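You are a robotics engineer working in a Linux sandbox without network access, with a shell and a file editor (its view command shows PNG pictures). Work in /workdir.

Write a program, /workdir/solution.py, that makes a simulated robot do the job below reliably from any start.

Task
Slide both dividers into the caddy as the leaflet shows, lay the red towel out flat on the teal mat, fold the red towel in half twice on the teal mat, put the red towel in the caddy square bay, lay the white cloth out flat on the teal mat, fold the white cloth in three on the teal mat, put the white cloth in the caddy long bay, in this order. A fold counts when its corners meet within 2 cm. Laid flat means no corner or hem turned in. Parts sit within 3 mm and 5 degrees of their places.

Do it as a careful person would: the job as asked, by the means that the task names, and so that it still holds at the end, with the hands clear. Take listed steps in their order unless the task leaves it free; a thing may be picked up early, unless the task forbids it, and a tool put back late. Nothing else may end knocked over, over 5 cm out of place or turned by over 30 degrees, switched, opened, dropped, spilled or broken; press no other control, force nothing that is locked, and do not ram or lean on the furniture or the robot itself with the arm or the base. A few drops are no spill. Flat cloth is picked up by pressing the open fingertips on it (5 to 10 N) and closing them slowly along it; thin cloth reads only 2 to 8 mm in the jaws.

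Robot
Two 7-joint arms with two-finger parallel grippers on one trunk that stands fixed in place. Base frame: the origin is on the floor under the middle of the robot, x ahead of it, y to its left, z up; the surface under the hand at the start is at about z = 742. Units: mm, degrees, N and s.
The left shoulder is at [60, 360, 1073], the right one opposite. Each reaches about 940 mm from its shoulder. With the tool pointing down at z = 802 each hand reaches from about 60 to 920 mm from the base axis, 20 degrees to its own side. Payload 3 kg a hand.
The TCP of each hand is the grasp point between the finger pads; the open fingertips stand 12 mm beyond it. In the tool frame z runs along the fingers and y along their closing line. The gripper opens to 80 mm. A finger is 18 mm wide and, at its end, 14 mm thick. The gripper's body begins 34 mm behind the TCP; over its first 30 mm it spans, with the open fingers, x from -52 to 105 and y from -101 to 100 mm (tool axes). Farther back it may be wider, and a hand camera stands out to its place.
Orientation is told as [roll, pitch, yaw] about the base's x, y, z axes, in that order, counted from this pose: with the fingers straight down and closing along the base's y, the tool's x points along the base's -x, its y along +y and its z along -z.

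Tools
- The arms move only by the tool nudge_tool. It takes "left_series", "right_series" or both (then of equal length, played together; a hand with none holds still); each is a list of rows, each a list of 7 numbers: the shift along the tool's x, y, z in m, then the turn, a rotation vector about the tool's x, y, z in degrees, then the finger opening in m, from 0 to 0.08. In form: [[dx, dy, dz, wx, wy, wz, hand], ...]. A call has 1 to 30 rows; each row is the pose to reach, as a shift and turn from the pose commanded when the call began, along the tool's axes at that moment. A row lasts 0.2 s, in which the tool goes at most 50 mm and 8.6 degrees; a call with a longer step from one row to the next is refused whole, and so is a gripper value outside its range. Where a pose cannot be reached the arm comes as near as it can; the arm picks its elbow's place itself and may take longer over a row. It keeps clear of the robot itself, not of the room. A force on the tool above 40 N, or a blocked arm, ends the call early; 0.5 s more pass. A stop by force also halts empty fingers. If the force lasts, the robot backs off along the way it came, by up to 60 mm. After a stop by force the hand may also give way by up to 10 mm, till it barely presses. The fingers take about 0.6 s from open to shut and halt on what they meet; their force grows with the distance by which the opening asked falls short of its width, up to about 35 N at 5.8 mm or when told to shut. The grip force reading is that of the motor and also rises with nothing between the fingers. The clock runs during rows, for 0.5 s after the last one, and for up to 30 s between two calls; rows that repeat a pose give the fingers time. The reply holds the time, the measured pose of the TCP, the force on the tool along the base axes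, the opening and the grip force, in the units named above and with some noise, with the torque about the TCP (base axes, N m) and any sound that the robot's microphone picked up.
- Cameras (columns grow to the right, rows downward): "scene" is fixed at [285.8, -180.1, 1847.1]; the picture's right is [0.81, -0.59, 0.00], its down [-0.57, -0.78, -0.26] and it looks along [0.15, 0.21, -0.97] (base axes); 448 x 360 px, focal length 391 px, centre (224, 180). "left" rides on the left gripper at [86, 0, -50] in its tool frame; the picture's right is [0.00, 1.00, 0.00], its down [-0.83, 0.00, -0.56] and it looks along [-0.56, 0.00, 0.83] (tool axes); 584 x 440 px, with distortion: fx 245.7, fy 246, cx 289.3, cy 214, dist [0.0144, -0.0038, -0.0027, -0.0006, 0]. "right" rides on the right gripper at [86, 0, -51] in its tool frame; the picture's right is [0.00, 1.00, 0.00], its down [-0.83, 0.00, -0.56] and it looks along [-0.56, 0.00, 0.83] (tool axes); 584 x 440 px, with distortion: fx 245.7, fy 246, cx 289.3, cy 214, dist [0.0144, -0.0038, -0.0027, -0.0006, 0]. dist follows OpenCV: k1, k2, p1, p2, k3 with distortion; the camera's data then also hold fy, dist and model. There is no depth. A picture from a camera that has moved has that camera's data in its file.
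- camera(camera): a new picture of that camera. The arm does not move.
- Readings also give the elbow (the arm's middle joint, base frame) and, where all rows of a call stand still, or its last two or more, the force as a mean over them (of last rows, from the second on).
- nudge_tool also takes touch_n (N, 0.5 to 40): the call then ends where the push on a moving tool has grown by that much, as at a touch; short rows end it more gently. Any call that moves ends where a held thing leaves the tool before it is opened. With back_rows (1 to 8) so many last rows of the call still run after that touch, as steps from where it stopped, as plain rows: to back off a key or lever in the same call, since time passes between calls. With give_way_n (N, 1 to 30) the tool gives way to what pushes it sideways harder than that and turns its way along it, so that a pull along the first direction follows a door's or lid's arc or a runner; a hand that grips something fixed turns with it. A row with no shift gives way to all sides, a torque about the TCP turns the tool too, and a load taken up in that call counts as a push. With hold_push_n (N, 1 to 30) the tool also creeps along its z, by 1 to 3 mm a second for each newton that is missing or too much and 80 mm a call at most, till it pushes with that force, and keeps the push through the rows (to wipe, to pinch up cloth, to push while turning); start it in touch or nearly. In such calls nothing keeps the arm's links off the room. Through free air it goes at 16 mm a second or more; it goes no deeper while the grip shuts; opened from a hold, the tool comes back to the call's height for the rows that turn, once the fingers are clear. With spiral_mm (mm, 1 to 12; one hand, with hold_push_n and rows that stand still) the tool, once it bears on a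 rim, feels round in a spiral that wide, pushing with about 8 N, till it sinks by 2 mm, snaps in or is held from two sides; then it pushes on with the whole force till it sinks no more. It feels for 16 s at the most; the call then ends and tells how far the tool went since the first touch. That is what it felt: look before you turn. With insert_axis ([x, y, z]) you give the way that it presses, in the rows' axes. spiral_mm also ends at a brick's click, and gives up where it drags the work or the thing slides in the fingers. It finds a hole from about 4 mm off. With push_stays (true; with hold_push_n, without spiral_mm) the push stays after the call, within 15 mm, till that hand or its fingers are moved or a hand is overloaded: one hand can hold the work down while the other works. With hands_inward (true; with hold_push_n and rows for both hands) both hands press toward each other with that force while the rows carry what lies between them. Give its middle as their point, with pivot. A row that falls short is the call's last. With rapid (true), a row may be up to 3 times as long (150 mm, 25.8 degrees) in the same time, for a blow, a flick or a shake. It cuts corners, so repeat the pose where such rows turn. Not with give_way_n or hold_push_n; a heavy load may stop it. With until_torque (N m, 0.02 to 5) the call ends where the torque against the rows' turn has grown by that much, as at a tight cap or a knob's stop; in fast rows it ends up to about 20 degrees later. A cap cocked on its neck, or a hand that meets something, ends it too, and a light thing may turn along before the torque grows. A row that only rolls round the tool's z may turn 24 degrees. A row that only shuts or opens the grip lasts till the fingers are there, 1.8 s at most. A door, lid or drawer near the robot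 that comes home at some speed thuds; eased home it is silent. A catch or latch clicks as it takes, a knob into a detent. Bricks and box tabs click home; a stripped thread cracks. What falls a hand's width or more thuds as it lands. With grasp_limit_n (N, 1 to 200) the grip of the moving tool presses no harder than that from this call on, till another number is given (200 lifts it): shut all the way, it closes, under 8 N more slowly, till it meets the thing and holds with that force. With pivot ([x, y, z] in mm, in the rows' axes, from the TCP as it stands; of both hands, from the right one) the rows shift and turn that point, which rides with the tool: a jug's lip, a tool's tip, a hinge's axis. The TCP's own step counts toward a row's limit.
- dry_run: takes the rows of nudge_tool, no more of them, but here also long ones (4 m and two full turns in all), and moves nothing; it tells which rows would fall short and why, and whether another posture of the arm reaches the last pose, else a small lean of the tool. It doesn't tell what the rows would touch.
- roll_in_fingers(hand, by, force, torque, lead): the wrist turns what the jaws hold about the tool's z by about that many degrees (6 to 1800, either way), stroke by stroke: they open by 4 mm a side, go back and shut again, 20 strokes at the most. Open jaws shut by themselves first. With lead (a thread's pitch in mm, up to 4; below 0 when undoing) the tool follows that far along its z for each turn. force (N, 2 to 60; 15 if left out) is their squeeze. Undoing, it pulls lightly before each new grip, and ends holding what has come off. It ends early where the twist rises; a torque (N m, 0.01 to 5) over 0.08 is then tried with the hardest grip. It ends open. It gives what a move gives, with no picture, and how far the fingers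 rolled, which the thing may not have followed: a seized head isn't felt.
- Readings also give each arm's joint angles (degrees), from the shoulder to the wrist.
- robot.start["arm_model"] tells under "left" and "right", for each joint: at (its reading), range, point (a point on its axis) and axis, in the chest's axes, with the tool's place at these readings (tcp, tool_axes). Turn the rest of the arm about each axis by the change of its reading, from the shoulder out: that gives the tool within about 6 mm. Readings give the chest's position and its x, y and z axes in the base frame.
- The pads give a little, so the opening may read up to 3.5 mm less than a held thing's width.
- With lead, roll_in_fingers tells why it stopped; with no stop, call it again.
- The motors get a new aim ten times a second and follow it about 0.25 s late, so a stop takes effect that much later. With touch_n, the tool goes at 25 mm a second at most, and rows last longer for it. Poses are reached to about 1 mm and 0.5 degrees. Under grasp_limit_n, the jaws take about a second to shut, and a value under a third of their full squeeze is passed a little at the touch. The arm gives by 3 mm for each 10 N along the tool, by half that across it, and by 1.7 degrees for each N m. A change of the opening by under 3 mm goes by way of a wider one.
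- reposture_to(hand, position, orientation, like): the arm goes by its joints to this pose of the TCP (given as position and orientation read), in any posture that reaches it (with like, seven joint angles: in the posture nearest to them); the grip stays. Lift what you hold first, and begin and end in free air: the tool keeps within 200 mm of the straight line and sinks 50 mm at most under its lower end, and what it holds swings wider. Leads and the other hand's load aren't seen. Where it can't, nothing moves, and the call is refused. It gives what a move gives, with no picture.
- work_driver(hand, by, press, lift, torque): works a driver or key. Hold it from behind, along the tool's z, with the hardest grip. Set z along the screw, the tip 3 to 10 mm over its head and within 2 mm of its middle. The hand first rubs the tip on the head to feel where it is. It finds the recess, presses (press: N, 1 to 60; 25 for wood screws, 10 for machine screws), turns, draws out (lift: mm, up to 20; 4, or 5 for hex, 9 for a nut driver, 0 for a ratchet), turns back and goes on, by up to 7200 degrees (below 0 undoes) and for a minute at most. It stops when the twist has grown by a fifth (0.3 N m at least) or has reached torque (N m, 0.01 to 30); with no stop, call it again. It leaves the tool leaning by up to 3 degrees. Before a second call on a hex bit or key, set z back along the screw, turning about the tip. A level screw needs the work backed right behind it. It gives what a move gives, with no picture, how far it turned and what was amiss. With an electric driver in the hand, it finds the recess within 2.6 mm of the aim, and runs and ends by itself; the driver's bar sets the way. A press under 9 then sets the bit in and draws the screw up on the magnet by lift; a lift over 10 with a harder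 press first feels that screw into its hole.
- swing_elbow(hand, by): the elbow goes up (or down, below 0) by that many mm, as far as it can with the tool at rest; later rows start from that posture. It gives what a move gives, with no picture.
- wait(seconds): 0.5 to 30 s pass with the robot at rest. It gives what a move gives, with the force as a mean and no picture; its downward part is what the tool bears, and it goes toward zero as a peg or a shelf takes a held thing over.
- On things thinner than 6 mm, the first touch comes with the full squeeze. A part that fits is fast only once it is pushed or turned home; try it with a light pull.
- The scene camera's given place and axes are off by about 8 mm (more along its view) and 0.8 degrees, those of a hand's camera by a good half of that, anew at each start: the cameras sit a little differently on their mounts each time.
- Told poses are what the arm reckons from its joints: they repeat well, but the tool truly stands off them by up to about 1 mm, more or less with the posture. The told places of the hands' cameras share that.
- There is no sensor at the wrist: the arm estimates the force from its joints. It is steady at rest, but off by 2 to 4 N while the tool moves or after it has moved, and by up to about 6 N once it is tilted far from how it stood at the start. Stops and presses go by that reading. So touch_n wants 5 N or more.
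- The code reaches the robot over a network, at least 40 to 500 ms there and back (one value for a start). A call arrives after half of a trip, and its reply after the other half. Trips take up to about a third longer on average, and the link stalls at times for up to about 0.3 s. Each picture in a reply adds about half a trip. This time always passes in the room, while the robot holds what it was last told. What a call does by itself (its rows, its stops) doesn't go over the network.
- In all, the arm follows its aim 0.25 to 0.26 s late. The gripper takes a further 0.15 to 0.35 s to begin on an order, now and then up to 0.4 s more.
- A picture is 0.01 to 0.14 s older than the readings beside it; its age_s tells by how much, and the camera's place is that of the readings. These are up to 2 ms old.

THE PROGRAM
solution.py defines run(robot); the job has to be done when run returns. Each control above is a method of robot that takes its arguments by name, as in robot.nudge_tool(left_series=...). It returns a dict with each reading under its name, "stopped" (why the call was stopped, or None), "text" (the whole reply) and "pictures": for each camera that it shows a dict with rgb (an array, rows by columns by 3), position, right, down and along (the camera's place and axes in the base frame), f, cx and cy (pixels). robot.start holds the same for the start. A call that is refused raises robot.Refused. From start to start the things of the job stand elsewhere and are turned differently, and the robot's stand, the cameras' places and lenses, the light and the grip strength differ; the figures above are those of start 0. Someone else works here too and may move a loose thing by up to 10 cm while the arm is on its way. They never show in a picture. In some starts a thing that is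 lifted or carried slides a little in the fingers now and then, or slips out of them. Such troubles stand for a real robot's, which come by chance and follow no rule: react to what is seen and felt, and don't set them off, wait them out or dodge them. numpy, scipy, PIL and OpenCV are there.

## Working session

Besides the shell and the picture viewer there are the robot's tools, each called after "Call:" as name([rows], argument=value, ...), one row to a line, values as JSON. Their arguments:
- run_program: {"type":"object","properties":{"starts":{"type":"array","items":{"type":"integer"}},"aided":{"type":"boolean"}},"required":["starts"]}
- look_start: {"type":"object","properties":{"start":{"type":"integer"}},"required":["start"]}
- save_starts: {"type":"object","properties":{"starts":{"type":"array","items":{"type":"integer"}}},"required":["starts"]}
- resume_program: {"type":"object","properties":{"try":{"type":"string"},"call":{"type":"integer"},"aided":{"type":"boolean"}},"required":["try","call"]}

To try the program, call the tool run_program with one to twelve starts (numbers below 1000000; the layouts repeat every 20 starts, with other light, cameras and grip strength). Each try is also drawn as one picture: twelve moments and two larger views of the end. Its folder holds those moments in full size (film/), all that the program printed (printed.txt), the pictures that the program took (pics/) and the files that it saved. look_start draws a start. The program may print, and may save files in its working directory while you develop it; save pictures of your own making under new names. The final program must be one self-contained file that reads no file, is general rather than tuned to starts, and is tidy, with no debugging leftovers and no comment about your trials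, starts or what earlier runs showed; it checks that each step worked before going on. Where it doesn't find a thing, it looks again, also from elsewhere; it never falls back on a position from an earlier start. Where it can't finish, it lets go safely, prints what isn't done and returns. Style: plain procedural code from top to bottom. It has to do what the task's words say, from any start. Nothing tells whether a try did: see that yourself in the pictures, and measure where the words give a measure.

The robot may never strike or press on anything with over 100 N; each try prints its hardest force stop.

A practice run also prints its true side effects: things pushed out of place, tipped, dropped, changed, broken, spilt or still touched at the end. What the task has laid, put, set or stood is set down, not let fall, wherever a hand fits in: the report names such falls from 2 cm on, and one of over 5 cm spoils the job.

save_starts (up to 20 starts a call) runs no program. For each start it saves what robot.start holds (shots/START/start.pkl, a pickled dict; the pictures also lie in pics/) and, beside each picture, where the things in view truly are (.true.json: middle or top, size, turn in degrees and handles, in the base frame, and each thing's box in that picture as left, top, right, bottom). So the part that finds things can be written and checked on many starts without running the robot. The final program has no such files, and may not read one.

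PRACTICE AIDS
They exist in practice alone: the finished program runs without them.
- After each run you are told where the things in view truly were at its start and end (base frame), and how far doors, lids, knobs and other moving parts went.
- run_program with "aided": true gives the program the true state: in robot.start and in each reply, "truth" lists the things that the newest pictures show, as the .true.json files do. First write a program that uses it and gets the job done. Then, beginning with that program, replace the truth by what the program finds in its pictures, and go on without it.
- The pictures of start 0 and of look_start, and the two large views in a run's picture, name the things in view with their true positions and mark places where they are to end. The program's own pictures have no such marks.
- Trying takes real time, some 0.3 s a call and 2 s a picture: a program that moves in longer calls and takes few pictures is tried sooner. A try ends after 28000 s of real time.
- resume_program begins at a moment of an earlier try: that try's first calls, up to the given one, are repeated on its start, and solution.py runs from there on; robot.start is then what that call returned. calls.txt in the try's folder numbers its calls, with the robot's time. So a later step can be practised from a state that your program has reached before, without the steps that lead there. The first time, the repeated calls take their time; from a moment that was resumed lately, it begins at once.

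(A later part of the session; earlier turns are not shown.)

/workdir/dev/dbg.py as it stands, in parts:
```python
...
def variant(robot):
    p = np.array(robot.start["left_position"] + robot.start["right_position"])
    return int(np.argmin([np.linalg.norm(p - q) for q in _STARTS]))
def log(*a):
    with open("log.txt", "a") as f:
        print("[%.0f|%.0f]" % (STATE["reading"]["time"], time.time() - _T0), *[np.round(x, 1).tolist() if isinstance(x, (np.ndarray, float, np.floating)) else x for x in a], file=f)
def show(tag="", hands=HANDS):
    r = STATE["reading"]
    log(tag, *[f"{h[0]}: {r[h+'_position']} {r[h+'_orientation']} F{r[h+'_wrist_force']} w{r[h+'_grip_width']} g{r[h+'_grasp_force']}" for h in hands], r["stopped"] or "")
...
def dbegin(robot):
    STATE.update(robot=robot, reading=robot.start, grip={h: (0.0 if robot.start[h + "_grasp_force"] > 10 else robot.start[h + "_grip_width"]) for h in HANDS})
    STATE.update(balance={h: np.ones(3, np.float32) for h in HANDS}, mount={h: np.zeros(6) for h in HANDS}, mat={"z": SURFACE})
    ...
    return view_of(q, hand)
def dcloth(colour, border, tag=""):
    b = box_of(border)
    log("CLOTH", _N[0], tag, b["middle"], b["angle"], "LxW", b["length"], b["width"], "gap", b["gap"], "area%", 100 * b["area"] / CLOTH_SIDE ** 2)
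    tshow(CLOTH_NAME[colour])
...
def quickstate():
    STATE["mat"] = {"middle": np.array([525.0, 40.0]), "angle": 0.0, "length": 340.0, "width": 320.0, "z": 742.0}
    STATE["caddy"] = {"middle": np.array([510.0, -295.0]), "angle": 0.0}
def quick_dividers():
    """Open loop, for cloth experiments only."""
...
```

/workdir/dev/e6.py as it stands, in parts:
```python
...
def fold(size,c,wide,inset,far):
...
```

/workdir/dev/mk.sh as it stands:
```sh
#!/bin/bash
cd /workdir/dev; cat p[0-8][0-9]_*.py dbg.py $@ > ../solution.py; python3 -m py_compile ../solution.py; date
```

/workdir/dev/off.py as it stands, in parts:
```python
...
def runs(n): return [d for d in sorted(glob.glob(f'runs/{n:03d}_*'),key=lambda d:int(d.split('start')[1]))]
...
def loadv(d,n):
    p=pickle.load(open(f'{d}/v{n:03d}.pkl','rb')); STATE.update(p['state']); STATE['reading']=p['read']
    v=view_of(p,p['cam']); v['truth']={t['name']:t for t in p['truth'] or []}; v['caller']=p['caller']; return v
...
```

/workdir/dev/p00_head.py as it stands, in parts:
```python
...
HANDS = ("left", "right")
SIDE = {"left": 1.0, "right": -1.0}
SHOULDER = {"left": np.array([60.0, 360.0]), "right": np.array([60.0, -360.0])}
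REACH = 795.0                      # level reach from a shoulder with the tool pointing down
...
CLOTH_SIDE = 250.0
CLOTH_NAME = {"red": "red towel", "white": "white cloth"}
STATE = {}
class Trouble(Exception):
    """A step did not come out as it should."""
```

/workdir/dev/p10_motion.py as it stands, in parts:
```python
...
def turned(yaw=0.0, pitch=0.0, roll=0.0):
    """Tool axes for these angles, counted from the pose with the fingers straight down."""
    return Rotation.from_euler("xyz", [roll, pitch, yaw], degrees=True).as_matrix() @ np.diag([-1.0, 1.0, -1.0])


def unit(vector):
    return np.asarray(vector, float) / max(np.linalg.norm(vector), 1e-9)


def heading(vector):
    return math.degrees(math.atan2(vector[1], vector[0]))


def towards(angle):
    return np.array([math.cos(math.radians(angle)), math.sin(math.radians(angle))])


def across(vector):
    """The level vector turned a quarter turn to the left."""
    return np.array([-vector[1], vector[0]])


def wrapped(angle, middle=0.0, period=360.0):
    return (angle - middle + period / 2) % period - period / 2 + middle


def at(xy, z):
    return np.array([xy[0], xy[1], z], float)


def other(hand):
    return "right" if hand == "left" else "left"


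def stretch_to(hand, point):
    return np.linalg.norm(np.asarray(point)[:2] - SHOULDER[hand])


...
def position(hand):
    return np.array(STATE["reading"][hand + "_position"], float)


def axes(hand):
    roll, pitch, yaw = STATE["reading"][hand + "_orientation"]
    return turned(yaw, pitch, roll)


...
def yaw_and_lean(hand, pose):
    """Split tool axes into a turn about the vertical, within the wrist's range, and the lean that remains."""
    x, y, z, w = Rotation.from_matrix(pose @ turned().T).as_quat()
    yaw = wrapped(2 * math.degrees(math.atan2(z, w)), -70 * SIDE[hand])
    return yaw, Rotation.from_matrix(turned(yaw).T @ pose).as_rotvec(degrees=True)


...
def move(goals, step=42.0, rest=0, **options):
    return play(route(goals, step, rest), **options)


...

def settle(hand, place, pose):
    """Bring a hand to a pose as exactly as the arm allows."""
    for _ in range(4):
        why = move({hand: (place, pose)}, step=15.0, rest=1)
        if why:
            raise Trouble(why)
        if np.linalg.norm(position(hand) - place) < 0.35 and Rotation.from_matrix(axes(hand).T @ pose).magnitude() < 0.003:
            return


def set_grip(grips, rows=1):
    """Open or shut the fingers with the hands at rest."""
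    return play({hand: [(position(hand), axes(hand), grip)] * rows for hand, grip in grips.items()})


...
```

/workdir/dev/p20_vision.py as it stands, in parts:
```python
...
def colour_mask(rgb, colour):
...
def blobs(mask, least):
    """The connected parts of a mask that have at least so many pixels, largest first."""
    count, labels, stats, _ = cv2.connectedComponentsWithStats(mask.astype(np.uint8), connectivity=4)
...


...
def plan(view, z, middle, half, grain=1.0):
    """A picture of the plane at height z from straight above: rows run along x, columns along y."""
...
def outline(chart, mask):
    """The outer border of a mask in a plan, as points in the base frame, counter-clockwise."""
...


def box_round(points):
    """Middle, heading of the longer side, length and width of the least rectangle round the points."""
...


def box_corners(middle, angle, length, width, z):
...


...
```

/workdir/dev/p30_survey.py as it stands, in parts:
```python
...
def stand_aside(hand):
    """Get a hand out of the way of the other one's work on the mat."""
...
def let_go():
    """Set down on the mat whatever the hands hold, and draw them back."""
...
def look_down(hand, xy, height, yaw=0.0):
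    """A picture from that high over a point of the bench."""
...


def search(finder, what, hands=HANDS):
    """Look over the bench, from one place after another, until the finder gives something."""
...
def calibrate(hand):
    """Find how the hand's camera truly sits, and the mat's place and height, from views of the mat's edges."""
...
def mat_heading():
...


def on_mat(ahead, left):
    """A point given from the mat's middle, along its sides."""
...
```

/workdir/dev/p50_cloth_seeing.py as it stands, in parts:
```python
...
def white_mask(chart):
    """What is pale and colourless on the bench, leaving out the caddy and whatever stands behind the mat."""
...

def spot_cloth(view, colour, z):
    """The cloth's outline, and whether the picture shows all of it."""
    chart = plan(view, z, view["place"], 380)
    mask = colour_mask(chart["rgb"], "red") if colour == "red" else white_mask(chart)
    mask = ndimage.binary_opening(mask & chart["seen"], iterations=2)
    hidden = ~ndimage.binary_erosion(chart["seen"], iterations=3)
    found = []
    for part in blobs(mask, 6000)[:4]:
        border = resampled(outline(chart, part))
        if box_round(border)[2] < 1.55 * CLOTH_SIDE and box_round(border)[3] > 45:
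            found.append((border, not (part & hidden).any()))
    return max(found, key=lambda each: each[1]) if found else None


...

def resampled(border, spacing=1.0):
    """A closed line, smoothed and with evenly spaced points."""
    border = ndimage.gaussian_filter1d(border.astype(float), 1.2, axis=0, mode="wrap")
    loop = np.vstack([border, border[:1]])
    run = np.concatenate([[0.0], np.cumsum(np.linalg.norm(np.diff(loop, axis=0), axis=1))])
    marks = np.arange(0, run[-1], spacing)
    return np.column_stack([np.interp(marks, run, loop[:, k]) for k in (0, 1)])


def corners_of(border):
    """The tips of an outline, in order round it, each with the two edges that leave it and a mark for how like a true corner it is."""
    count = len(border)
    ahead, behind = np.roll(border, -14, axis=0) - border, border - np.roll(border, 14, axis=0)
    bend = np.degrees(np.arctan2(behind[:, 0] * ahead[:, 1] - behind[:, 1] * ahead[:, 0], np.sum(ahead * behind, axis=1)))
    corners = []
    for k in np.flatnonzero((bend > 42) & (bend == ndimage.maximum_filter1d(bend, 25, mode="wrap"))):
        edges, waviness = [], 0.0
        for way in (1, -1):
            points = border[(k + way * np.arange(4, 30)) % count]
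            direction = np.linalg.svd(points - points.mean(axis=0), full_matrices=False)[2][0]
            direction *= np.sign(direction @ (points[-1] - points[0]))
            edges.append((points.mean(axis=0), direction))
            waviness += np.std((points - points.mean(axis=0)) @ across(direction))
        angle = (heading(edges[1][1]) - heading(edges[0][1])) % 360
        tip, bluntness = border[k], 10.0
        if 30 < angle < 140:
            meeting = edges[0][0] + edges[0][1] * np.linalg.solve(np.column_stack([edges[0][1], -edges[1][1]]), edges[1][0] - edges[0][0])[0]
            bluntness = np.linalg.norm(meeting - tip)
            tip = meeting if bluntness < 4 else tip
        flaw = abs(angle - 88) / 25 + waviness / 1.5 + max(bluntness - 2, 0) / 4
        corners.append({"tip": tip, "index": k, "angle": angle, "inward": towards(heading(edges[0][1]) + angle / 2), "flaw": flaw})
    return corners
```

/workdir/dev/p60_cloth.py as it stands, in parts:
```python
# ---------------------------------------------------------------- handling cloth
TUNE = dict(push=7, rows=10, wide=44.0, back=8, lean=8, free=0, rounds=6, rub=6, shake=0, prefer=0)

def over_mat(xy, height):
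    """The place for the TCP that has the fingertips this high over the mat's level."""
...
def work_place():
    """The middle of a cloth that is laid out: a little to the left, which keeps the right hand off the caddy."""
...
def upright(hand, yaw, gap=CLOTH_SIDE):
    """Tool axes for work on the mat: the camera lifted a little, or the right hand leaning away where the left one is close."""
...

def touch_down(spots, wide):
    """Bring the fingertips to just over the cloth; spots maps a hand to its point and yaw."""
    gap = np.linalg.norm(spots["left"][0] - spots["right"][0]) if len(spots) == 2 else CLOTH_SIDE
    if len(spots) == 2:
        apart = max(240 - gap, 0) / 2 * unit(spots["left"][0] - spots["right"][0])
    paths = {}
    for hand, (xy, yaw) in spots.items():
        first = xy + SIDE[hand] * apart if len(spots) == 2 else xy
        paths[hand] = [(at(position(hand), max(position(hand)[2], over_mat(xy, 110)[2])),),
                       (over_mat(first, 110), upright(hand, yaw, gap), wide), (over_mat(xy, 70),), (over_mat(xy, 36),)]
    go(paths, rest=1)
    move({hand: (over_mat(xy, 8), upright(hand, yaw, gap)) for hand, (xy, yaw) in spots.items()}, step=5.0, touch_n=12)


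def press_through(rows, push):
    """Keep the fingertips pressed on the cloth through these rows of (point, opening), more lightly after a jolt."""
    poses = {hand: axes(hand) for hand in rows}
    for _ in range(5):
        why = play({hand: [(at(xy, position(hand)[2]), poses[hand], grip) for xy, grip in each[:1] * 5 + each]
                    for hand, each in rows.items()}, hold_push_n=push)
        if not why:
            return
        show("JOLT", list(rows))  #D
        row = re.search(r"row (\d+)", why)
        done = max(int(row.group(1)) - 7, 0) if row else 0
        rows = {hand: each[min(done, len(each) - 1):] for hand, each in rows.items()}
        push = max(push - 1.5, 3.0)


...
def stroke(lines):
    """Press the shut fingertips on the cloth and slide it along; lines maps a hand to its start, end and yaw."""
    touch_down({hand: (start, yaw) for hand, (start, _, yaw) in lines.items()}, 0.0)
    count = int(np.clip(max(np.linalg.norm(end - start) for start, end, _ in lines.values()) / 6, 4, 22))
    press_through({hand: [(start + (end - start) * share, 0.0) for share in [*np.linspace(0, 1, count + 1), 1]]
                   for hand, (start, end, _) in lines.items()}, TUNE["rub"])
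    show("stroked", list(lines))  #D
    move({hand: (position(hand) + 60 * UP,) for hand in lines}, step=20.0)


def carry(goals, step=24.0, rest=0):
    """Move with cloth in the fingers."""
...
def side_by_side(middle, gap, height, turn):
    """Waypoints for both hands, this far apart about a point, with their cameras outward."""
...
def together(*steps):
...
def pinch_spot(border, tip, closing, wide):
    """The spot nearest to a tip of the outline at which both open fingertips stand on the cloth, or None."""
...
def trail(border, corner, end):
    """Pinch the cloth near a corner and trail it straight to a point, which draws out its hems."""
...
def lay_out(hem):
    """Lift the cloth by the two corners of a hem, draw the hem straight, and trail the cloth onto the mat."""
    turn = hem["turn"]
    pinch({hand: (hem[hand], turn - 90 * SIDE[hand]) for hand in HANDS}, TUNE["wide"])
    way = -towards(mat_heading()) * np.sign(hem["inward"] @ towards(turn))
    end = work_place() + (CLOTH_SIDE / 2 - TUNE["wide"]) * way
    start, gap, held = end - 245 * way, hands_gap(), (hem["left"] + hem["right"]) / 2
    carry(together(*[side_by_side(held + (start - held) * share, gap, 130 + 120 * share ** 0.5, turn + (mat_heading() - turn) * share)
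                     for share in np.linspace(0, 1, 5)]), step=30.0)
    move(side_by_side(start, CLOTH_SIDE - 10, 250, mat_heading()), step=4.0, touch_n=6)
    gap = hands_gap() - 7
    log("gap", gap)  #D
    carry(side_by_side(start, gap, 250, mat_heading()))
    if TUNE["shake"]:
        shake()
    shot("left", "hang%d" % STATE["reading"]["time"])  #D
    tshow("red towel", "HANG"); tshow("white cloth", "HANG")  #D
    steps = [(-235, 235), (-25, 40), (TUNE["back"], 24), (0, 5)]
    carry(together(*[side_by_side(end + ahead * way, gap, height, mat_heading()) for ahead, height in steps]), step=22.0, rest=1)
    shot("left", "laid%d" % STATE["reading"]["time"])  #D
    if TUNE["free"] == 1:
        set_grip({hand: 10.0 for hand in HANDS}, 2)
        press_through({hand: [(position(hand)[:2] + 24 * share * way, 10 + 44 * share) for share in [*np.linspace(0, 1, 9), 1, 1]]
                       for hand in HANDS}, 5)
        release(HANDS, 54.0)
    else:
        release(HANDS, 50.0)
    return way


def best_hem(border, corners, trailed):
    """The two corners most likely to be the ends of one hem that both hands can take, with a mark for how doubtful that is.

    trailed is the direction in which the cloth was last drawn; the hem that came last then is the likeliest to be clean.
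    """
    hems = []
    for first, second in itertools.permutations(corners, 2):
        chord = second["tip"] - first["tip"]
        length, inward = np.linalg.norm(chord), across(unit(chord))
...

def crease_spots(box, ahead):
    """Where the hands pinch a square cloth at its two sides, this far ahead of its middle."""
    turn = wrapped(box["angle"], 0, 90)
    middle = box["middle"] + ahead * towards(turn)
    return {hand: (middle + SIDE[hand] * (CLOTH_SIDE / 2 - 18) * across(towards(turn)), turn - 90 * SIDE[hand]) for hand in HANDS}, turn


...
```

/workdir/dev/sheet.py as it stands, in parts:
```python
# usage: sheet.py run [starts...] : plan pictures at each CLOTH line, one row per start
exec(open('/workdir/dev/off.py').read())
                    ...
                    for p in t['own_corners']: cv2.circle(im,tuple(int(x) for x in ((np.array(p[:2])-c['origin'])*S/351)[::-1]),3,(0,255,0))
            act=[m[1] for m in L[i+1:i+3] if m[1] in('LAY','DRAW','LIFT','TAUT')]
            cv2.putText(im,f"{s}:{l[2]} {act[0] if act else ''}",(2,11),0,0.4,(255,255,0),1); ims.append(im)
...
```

```bash
cd /workdir/dev; python3 - <<'E'
def cut(s,a,b,new):
    i=s.index(a); j=s.index(b,i) if b else len(s); return s[:i]+new+s[j:]
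s=open('p10_motion.py').read()
s=cut(s,'def go(','def settle','''def elbow_offset(hand):
    """How far the elbow has swung outward from the upright plane through the shoulder and the wrist."""
    wrist = position(hand) - 200 * axes(hand)[:, 2]
    return SIDE[hand] * (np.array(STATE["reading"][hand + "_elbow"])[:2] - SHOULDER[hand]) @ across(unit(wrist[:2] - SHOULDER[hand]))


def raise_elbow(hand):
    """Bring back an elbow that has swung aside, where it might meet the wall or the other arm."""
    if not -90 < elbow_offset(hand) < (40 if hand == "left" else 110):
        was = elbow_offset(hand)  #D
        STATE["reading"] = STATE["robot"].swing_elbow(hand=hand, by=200)
        log("elbow", hand, was, elbow_offset(hand), [int(a) for a in STATE["reading"][hand + "_joint angles"]])  #D


def go(goals, **options):
    """Move through free air, and make sure that the hands got there."""
    for _ in range(2):
        why = move(goals, **options)
        if why:
            raise Trouble(why)
        for hand in goals:
            raise_elbow(hand)
        goals = {hand: points[-1] if isinstance(points, list) else points for hand, points in goals.items()}
        if all(np.linalg.norm(position(hand) - point[0]) < 8 for hand, point in goals.items()):
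            return
    raise Trouble("a hand did not get to its place")


''')
open('p10_motion.py','w').write(s)

s=open('p50_cloth_seeing.py').read()
s=cut(s,'def spot_cloth','def resampled','''def spot_cloth(view, colour):
    """The cloth's outline and shading, and whether the picture shows all of it."""
    chart = plan(view, STATE["mat"]["z"] + 2, view["place"], 380)
    mask = colour_mask(chart["rgb"], "red") if colour == "red" else white_mask(chart)
    mask = ndimage.binary_opening(mask & chart["seen"], iterations=2)
    hidden = ~ndimage.binary_erosion(chart["seen"], iterations=3)
    shade = np.log(cv2.GaussianBlur(chart["rgb"].sum(axis=2), (0, 0), 1.0) + 20)
    found = []
    for part in blobs(mask, 6000)[:4]:
        border = resampled(outline(chart, part))
        inner = ndimage.binary_erosion(ndimage.binary_fill_holes(part), iterations=5)
        if box_round(border)[2] < 1.55 * CLOTH_SIDE and box_round(border)[3] > 45:
            found.append(dict(box_of(border), border=border, whole=not (part & hidden).any(),
                              points=chart["origin"] + np.argwhere(inner), shades=shade[inner]))
    return max(found, key=lambda cloth: cloth["whole"], default=None)


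def see_cloth(colour, near):
    """Look down on the cloth, which is thought to lie near this point."""
    for _ in range(4):
        hand = "left" if near[1] > -170 else "right"
        stand_aside(other(hand))
        found = spot_cloth(look_down(hand, np.minimum(near + [5, 0], [650, 440]), 360), colour)
        cloth = found or search(lambda view: spot_cloth(view, colour), CLOTH_NAME[colour])
        if found and cloth["whole"] and np.linalg.norm(cloth["middle"] - near) < 110:
            return cloth
        near = cloth["middle"]
    raise Trouble(f"the {CLOTH_NAME[colour]} is not seen whole")


def box_of(border):
    """The least rectangle round an outline, and how far its worst corner is from the outline."""
    middle, angle, length, width = box_round(border)
    gaps = [np.linalg.norm(border - corner[:2], axis=1).min() for corner in box_corners(middle, angle, length, width, 0)]
    return {"middle": middle, "angle": angle, "length": length, "width": width, "gap": max(gaps),
            "area": cv2.contourArea(border.astype(np.float32))}


def unevenness(cloth, point, radius):
    """How much the cloth's shading varies round a point: about 0 where it lies smooth, 1 or more at a fold."""
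    shades = cloth["shades"][np.linalg.norm(cloth["points"] - point, axis=1) < radius]
    return math.log((shades.std() + 0.004) / 0.016) if len(shades) > 20 else 2.0


''')
s=s.replace('def corners_of(border):','def corners_of(cloth):').replace('''    count = len(border)
    ahead''','''    border, count = cloth["border"], len(cloth["border"])
    ahead''')
s=s.replace('flaw = abs(angle - 88) / 25 + waviness / 1.5 + max(bluntness - 2, 0) / 4','flaw = abs(angle - 88) / 18 + waviness / 2 + max(bluntness - 2, 0) / 6 + 1.4 * unevenness(cloth, tip, 22)')
open('p50_cloth_seeing.py','w').write(s)

s=open('p60_cloth.py').read()
s=s.replace('shake=0, prefer=0)','shake=1, prefer=0, rough=1.1, tilt=8, tugs=3)').replace('free=0','free=1')
s=cut(s,'def touch_down(','def press_through','''def touch_down(spots, wide):
    """Bring the fingertips to just over the cloth; spots maps a hand to its point and tool axes."""
    hovers = {hand: over_mat(xy, 110) for hand, (xy, _) in spots.items()}
    if len(spots) == 2:
        between = hovers["left"] - hovers["right"]
        hovers = {hand: hovers[hand] + SIDE[hand] * unit(between) * max(240 - np.linalg.norm(between), 0) / 2 for hand in HANDS}
    halfway = {}
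    for hand, (_, pose) in spots.items():
        height = max(position(hand)[2], hovers[hand][2])
        yaw = (yaw_and_lean(hand, axes(hand))[0] + yaw_and_lean(hand, pose)[0]) / 2
        halfway[hand] = [(at(position(hand), height),), (at((position(hand) + hovers[hand]) / 2, height), turned(yaw))]
    go(halfway)
    go({hand: (hovers[hand], pose, wide) for hand, (_, pose) in spots.items()})
    go({hand: [(over_mat(xy, 70),), (over_mat(xy, 36),)] for hand, (xy, _) in spots.items()}, rest=1)
    move({hand: (over_mat(xy, 8), pose) for hand, (xy, pose) in spots.items()}, step=5.0, touch_n=12)


''')
s=s.replace('''    touch_down(spots, wide)
''','''    gap = np.linalg.norm(spots["left"][0] - spots["right"][0]) if len(spots) == 2 else CLOTH_SIDE
    touch_down({hand: (xy, upright(hand, yaw, gap)) for hand, (xy, yaw) in spots.items()}, wide)
''')
s=s.replace('its start, end and yaw."""\n    touch_down({hand: (start, yaw) for hand, (start, _, yaw) in lines.items()}, 0.0)','its start, end and tool axes."""\n    touch_down({hand: (start, pose) for hand, (start, _, pose) in lines.items()}, 0.0)')
s=s.replace('''    end = work_place() + (CLOTH_SIDE / 2 - TUNE["wide"]) * way
    start, gap, held = end - 245 * way,''','''    end = on_mat(0, 18) + 100 * way
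    start, gap, held = end - 235 * way,''').replace('steps = [(-235, 235), (-25, 40)','steps = [(-230, 225), (-25, 40)')
s=s.replace('''    carry(together(*[side_by_side(held + (start - held) * share, gap, 130 + 120 * share ** 0.5, turn + (mat_heading() - turn) * share)
                     for share in np.linspace(0, 1, 5)]), step=30.0)
''','''    for shares in ((0.0, 0.25, 0.5), (0.75, 1.0)):
        carry(together(*[side_by_side(held + (start - held) * share, gap, 130 + 120 * share ** 0.5, turn + (mat_heading() - turn) * share)
                         for share in shares]), step=30.0)
        raise_elbow("left")
''')
s=cut(s,'def best_hem','def crease_spots','''def in_reach(hand, spot, margin=0.0):
    """Whether the hand can pinch at this spot."""
    ahead = (spot - on_mat(0, 0)) @ towards(mat_heading())
    return stretch_to(hand, spot) < REACH - 10 - margin and -170 + margin < ahead < 130 - margin


def best_hem(cloth, trailed):
    """The two corners most likely to be the ends of one hem that both hands can take, with a mark for how doubtful that is.

    trailed is the direction in which the cloth was last drawn; the hem that came last then is the likeliest to be clean.
    """
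    border, hems = cloth["border"], []
    for first, second in itertools.permutations(corners_of(cloth), 2):
        chord = second["tip"] - first["tip"]
        length, inward = np.linalg.norm(chord), across(unit(chord))
        turn = wrapped(heading(chord) - 90, 10, 180)
        if not 0.5 * CLOTH_SIDE < length < 1.1 * CLOTH_SIDE or not -48 < turn < 68:
            continue
        between = np.roll(border, -first["index"], axis=0)[:(second["index"] - first["index"]) % len(border)]
        bulge = (between - first["tip"]) @ inward
        doubt = (first["flaw"] + second["flaw"] + abs(length - CLOTH_SIDE) / 30 + max(-bulge.min() - 4, 0) / 10
                 + max(bulge.max() - 12, 0) / 20 + abs(turn) / 60 - inward @ trailed)
        if doubt > 16:
            continue
        ends = dict(zip(HANDS, sorted((first, second), key=lambda corner: -corner["tip"] @ across(towards(turn)))))
        spots = {hand: pinch_spot(border, ends[hand]["tip"], inward, TUNE["wide"]) for hand in HANDS}
        if all(spot is not None for spot in spots.values()) and np.linalg.norm(spots["left"] - spots["right"]) > 100:
            doubt += sum(max(np.linalg.norm(spots[hand] - ends[hand]["tip"]) - 42, 0) for hand in HANDS) / 15
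            hems.append(dict(spots, ends=ends, turn=turn, inward=inward, length=length, doubt=doubt))
    return min(hems, key=lambda hem: hem["doubt"], default=None)


def tug_for(cloth, hem):
    """The corner of the hem that most needs drawing out from under a fold or into reach, with its shift, or None."""
    tugs = []
    for hand, corner in hem["ends"].items():
        outward, shift = SIDE[hand] * across(towards(hem["turn"])), np.zeros(2)
        corner["rough"] = unevenness(cloth, hem[hand] + 8 * hem["inward"], 28)  #D
        if corner["flaw"] < 4 and unevenness(cloth, hem[hand] + 8 * hem["inward"], 28) > TUNE["rough"]:
            shift = np.clip((CLOTH_SIDE - 20 - hem["length"]) / 2, 0, 30) * outward - 42 * hem["inward"]
        if not in_reach(hand, hem[hand] + shift):
            ahead = (hem[hand] + shift - on_mat(0, 0)) @ towards(mat_heading())
            shift = shift + (np.clip(ahead, -155, 112) - ahead) * towards(mat_heading())
            while not in_reach(hand, hem[hand] + shift, 15) and np.linalg.norm(shift) < 150:
                shift = shift + 5 * unit(outward + 0.2 * unit(SHOULDER[hand] - hem[hand]))
        if np.linalg.norm(shift) > 14:
            tugs.append((corner, shift))
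    return max(tugs, key=lambda each: np.linalg.norm(each[1]), default=None)


def tug(corner, shift):
    """Slide a corner along under the fingertips."""
    start = corner["tip"] + 15 * corner["inward"]
    hand = "left" if start[1] > 20 else "right"
    stand_aside(other(hand))
    # The leading edge of the fingertips is raised, so that they ride up onto the mat.
    tilt = Rotation.from_rotvec(-TUNE["tilt"] * at(across(unit(shift)), 0), degrees=True).as_matrix()
    stroke({hand: (start, start + shift, tilt @ upright(hand, -45 * SIDE[hand]))})


def lies_flat(cloth):
    return cloth["width"] > CLOTH_SIDE - 9 and cloth["gap"] < 12 and cloth["area"] > 0.94 * CLOTH_SIDE ** 2


def smooth(cloth, side):
    """Stroke the two corners of the far hem (side 1) or the near hem (side -1) outward."""
    turn, border = wrapped(cloth["angle"], mat_heading(), 90), cloth["border"]
    lines = {}
    for hand in HANDS:
        ahead, aside = side * towards(turn), SIDE[hand] * across(towards(turn))
        start = border[np.argmax(border @ (ahead + aside))] - 12 * ahead - 16 * aside
        lines[hand] = (start, start + 15 * ahead + 6 * aside, upright(hand, turn - 90 * SIDE[hand]))
    stroke(lines)


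def flatten(colour, near):
    smoothed, tugged, trailed = 0, 0, np.array([TUNE["prefer"], 0.0])
    for _ in range(TUNE["rounds"]):
        cloth = see_cloth(colour, near)
        near = cloth["middle"]
        dcloth(colour, cloth)  #D
        away = np.linalg.norm(near - work_place())
        if lies_flat(cloth) and away < 45:
            return cloth
        hem = best_hem(cloth, trailed)
        needed = hem and tugged < TUNE["tugs"] and tug_for(cloth, hem)
        try:
            if away < 50 and cloth["area"] > 0.88 * CLOTH_SIDE ** 2 and cloth["gap"] < 18 and smoothed < 2:
                log("TAUT")  #D
                smooth(cloth, np.sign(trailed @ towards(mat_heading()) + 0.01) * (-1, 1)[smoothed])
                smoothed += 1
            elif needed:
                log("TUG", needed[0]["tip"], needed[1], needed[0]["flaw"], needed[0]["rough"])  #D
                tugged, trailed = tugged + 1, 2 * hem["inward"]
                tug(*needed)
            elif hem and all(in_reach(hand, hem[hand]) for hand in HANDS):
                log("LAY", hem["left"], hem["right"], hem["turn"], hem["doubt"])  #D
                tugged = 0
                trailed = 1.5 * lay_out(hem)
                near, smoothed = work_place(), 0
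            else:
                corner = max(corners_of(cloth), key=lambda corner: corner["tip"] @ towards(mat_heading() - 50) - 15 * corner["flaw"])
                log("DRAW", corner["tip"], corner["flaw"])  #D
                near = trail(cloth["border"], corner, on_mat(55, -125))
        except Trouble as trouble:
            print(f"{CLOTH_NAME[colour]}: {trouble}")
            log("TROUBLE", trouble); show()  #D
            let_go()
    dcloth(colour, see_cloth(colour, near))  #D
    raise Trouble(f"the {CLOTH_NAME[colour]} does not lie flat")


''')
open('p60_cloth.py','w').write(s)
s=open('dbg.py').read()
s=s.replace('def dcloth(colour, border, tag=""):\n    b = box_of(border)\n','def dcloth(colour, b, tag=""):\n')
open('dbg.py','w').write(s)
s=open('sheet.py').read().replace("'LIFT','TAUT'","'LIFT','TAUT','TUG'"); open('sheet.py','w').write(s)
E
cat > /tmp/a.py <<'E'
exec(open('/workdir/dev/off.py').read())
for d in runs(15):
    s=int(d.split('start')[1]); col=('red','white')[s%3==2]
    if s in (4,7,10,11): continue
    for i,n in enumerate([int(l.split()[2]) for l in open(d+'/log.txt') if l.split()[1:2]==['CLOTH']][:2+(s==2)]):
        v=loadv(d,n); c=spot_cloth(v,col)
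        h=best_hem(c,np.array([(0,-1.5,1.5)[i],0.]))
        if not h: print(s,n,None); continue
        t=tug_for(c,h)
        log(s,n,col,*[(np.round(e['tip']).tolist(),round(float(e['flaw']),1),round(e['rough'],1)) for e in h['ends'].values()],'doubt',h['doubt'],'tug',*((t[0]['tip'],t[1]) if t else ()))
E
python3 /tmp/a.py
```

```text
0 5 red ([380.0, 378.0], 1.7, 3.0) ([386.0, 245.0], 1.4, 2.6) doubt 7.9 tug [386.3, 245.0] [-40.4, -32.1]
0 6 red ([590.0, 146.0], 0.2, 2.2) ([536.0, -88.0], 0.2, 2.1) doubt -0.1 tug [589.6, 146.0] [40.9, -9.4]
1 5 red ([379.0, 380.0], 2.2, 2.9) ([386.0, 247.0], 2.6, 2.6) doubt 9.5 tug [385.9, 247.4] [-40.4, -32.1]
1 6 red ([628.0, 177.0], 3.3, 1.9) ([614.0, -63.0], 2.1, 0.9) doubt 4.8 tug [627.5, 176.9] [41.9, -2.4]
2 5 white ([681.0, 391.0], 0.8, 2.7) ([705.0, 211.0], 0.1, 2.0) doubt 5.9 tug [705.2, 211.0] [-35.2, -93.4]
2 6 white ([509.0, 187.0], 3.8, 1.6) ([556.0, -31.0], 0.3, 1.0) doubt 6.6 tug [508.5, 186.8] [40.3, 12.4]
2 7 white ([414.0, 169.0], 3.8, 1.5) ([414.0, 7.0], 0.6, 1.3) doubt 6.7 tug [414.0, 7.5] [-42.0, -30.0]
3 5 red ([380.0, 380.0], 1.4, 3.1) ([386.0, 245.0], 1.0, 2.6) doubt 7.0 tug [386.0, 245.3] [-40.7, -31.8]
3 6 red ([587.0, 132.0], 0.9, 1.6) ([508.0, -104.0], 0.5, 2.0) doubt 0.6 tug [587.2, 132.3] [39.8, -13.3]
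5 5 white ([679.0, 390.0], 1.3, 2.8) ([705.0, 212.0], 0.7, 2.2) doubt 7.0 tug [704.9, 211.7] [-36.6, -93.9]
5 6 white ([461.0, 157.0], 5.1, 1.9) ([551.0, -35.0], -0.1, 1.5) doubt 6.8 tug [550.8, -35.0] [41.8, 9.8]
6 5 red ([380.0, 379.0], 2.2, 3.2) ([387.0, 245.0], 1.6, 2.7) doubt 8.4 tug [380.0, 378.9] [-43.5, 27.8]
6 6 red ([592.0, 142.0], 0.4, 0.6) ([528.0, -102.0], 0.4, 2.0) doubt -0.0 tug [527.7, -101.6] [40.6, -10.7]
8 5 white ([679.0, 390.0], 1.0, 2.6) ([705.0, 211.0], 0.2, 2.1) doubt 6.2 tug [704.6, 211.4] [-36.0, -93.8]
8 6 white ([389.0, 173.0], 2.8, 1.6) ([413.0, 8.0], 1.8, 1.8) doubt 10.3 tug [412.9, 7.8] [-37.4, -35.6]
9 5 red ([380.0, 378.0], 2.0, 3.1) ([387.0, 244.0], 1.2, 2.6) doubt 7.8 tug [386.8, 244.3] [-40.4, -32.1]
9 6 red ([595.0, 165.0], 0.3, 0.5) ([579.0, -86.0], 0.3, 1.3) doubt -0.4 tug [578.6, -85.7] [41.9, -2.8]
```

```bash
cd /workdir/dev; python3 - <<'E'
s=open('p60_cloth.py').read()
s=s.replace('''    hand = "left" if start[1] > 20 else "right"
    stand_aside(other(hand))
    # The leading''','''    hand = "left" if stretch_to("left", start) < REACH - 40 else "right"
    stand_aside(other(hand))
    # The hand is turned so that its body keeps off the caddy and off what stands behind the mat.
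    ahead, aside = (start - on_mat(0, 0)) @ towards(mat_heading()), (start - on_mat(0, 0)) @ across(towards(mat_heading()))
    yaw = mat_heading() - SIDE[hand] * (90 if aside < -30 else 0 if ahead > 100 else 45)
    # The leading''').replace('tilt @ upright(hand, -45 * SIDE[hand])','tilt @ turned(yaw)').replace('rough=1.1','rough=1.55')
s=s.replace('smoothed, tugged, trailed = 0, 0,','smoothed, tugged, trailed = 0, TUNE["first"],').replace('tugs=3','tugs=3, first=0')
open('p60_cloth.py','w').write(s)
E
cat > e15.py <<'E'
def run(robot):
    dbegin(robot); v=variant(robot)
    col=('red','white')[v%3==2]; k=v//3
    TUNE.update(rounds=8, first=3*(v%3==1), push=(8,10)[k%2], prefer=1.0*(col=='red'))
    log(col,TUNE)
    try:
        quickstate()
        try: quick_dividers()
        except Trouble as t: log('DIV',t); set_grip({'left':40.0})
        calibrate('left')
        b=flatten(col,np.array([450.0,310.0]) if col=='red' else np.array([620.0,300.0]))
        for f in ((fold_in_half,fold_across) if col=='red' else (fold_in_three,)):
            near=f(b); b=see_cloth(col,near); dcloth(col,b,f.__name__)
    except Trouble as t:
        print('FAILED',t)
E
./mk.sh e15.py
```

```text
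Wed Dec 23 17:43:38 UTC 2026
```

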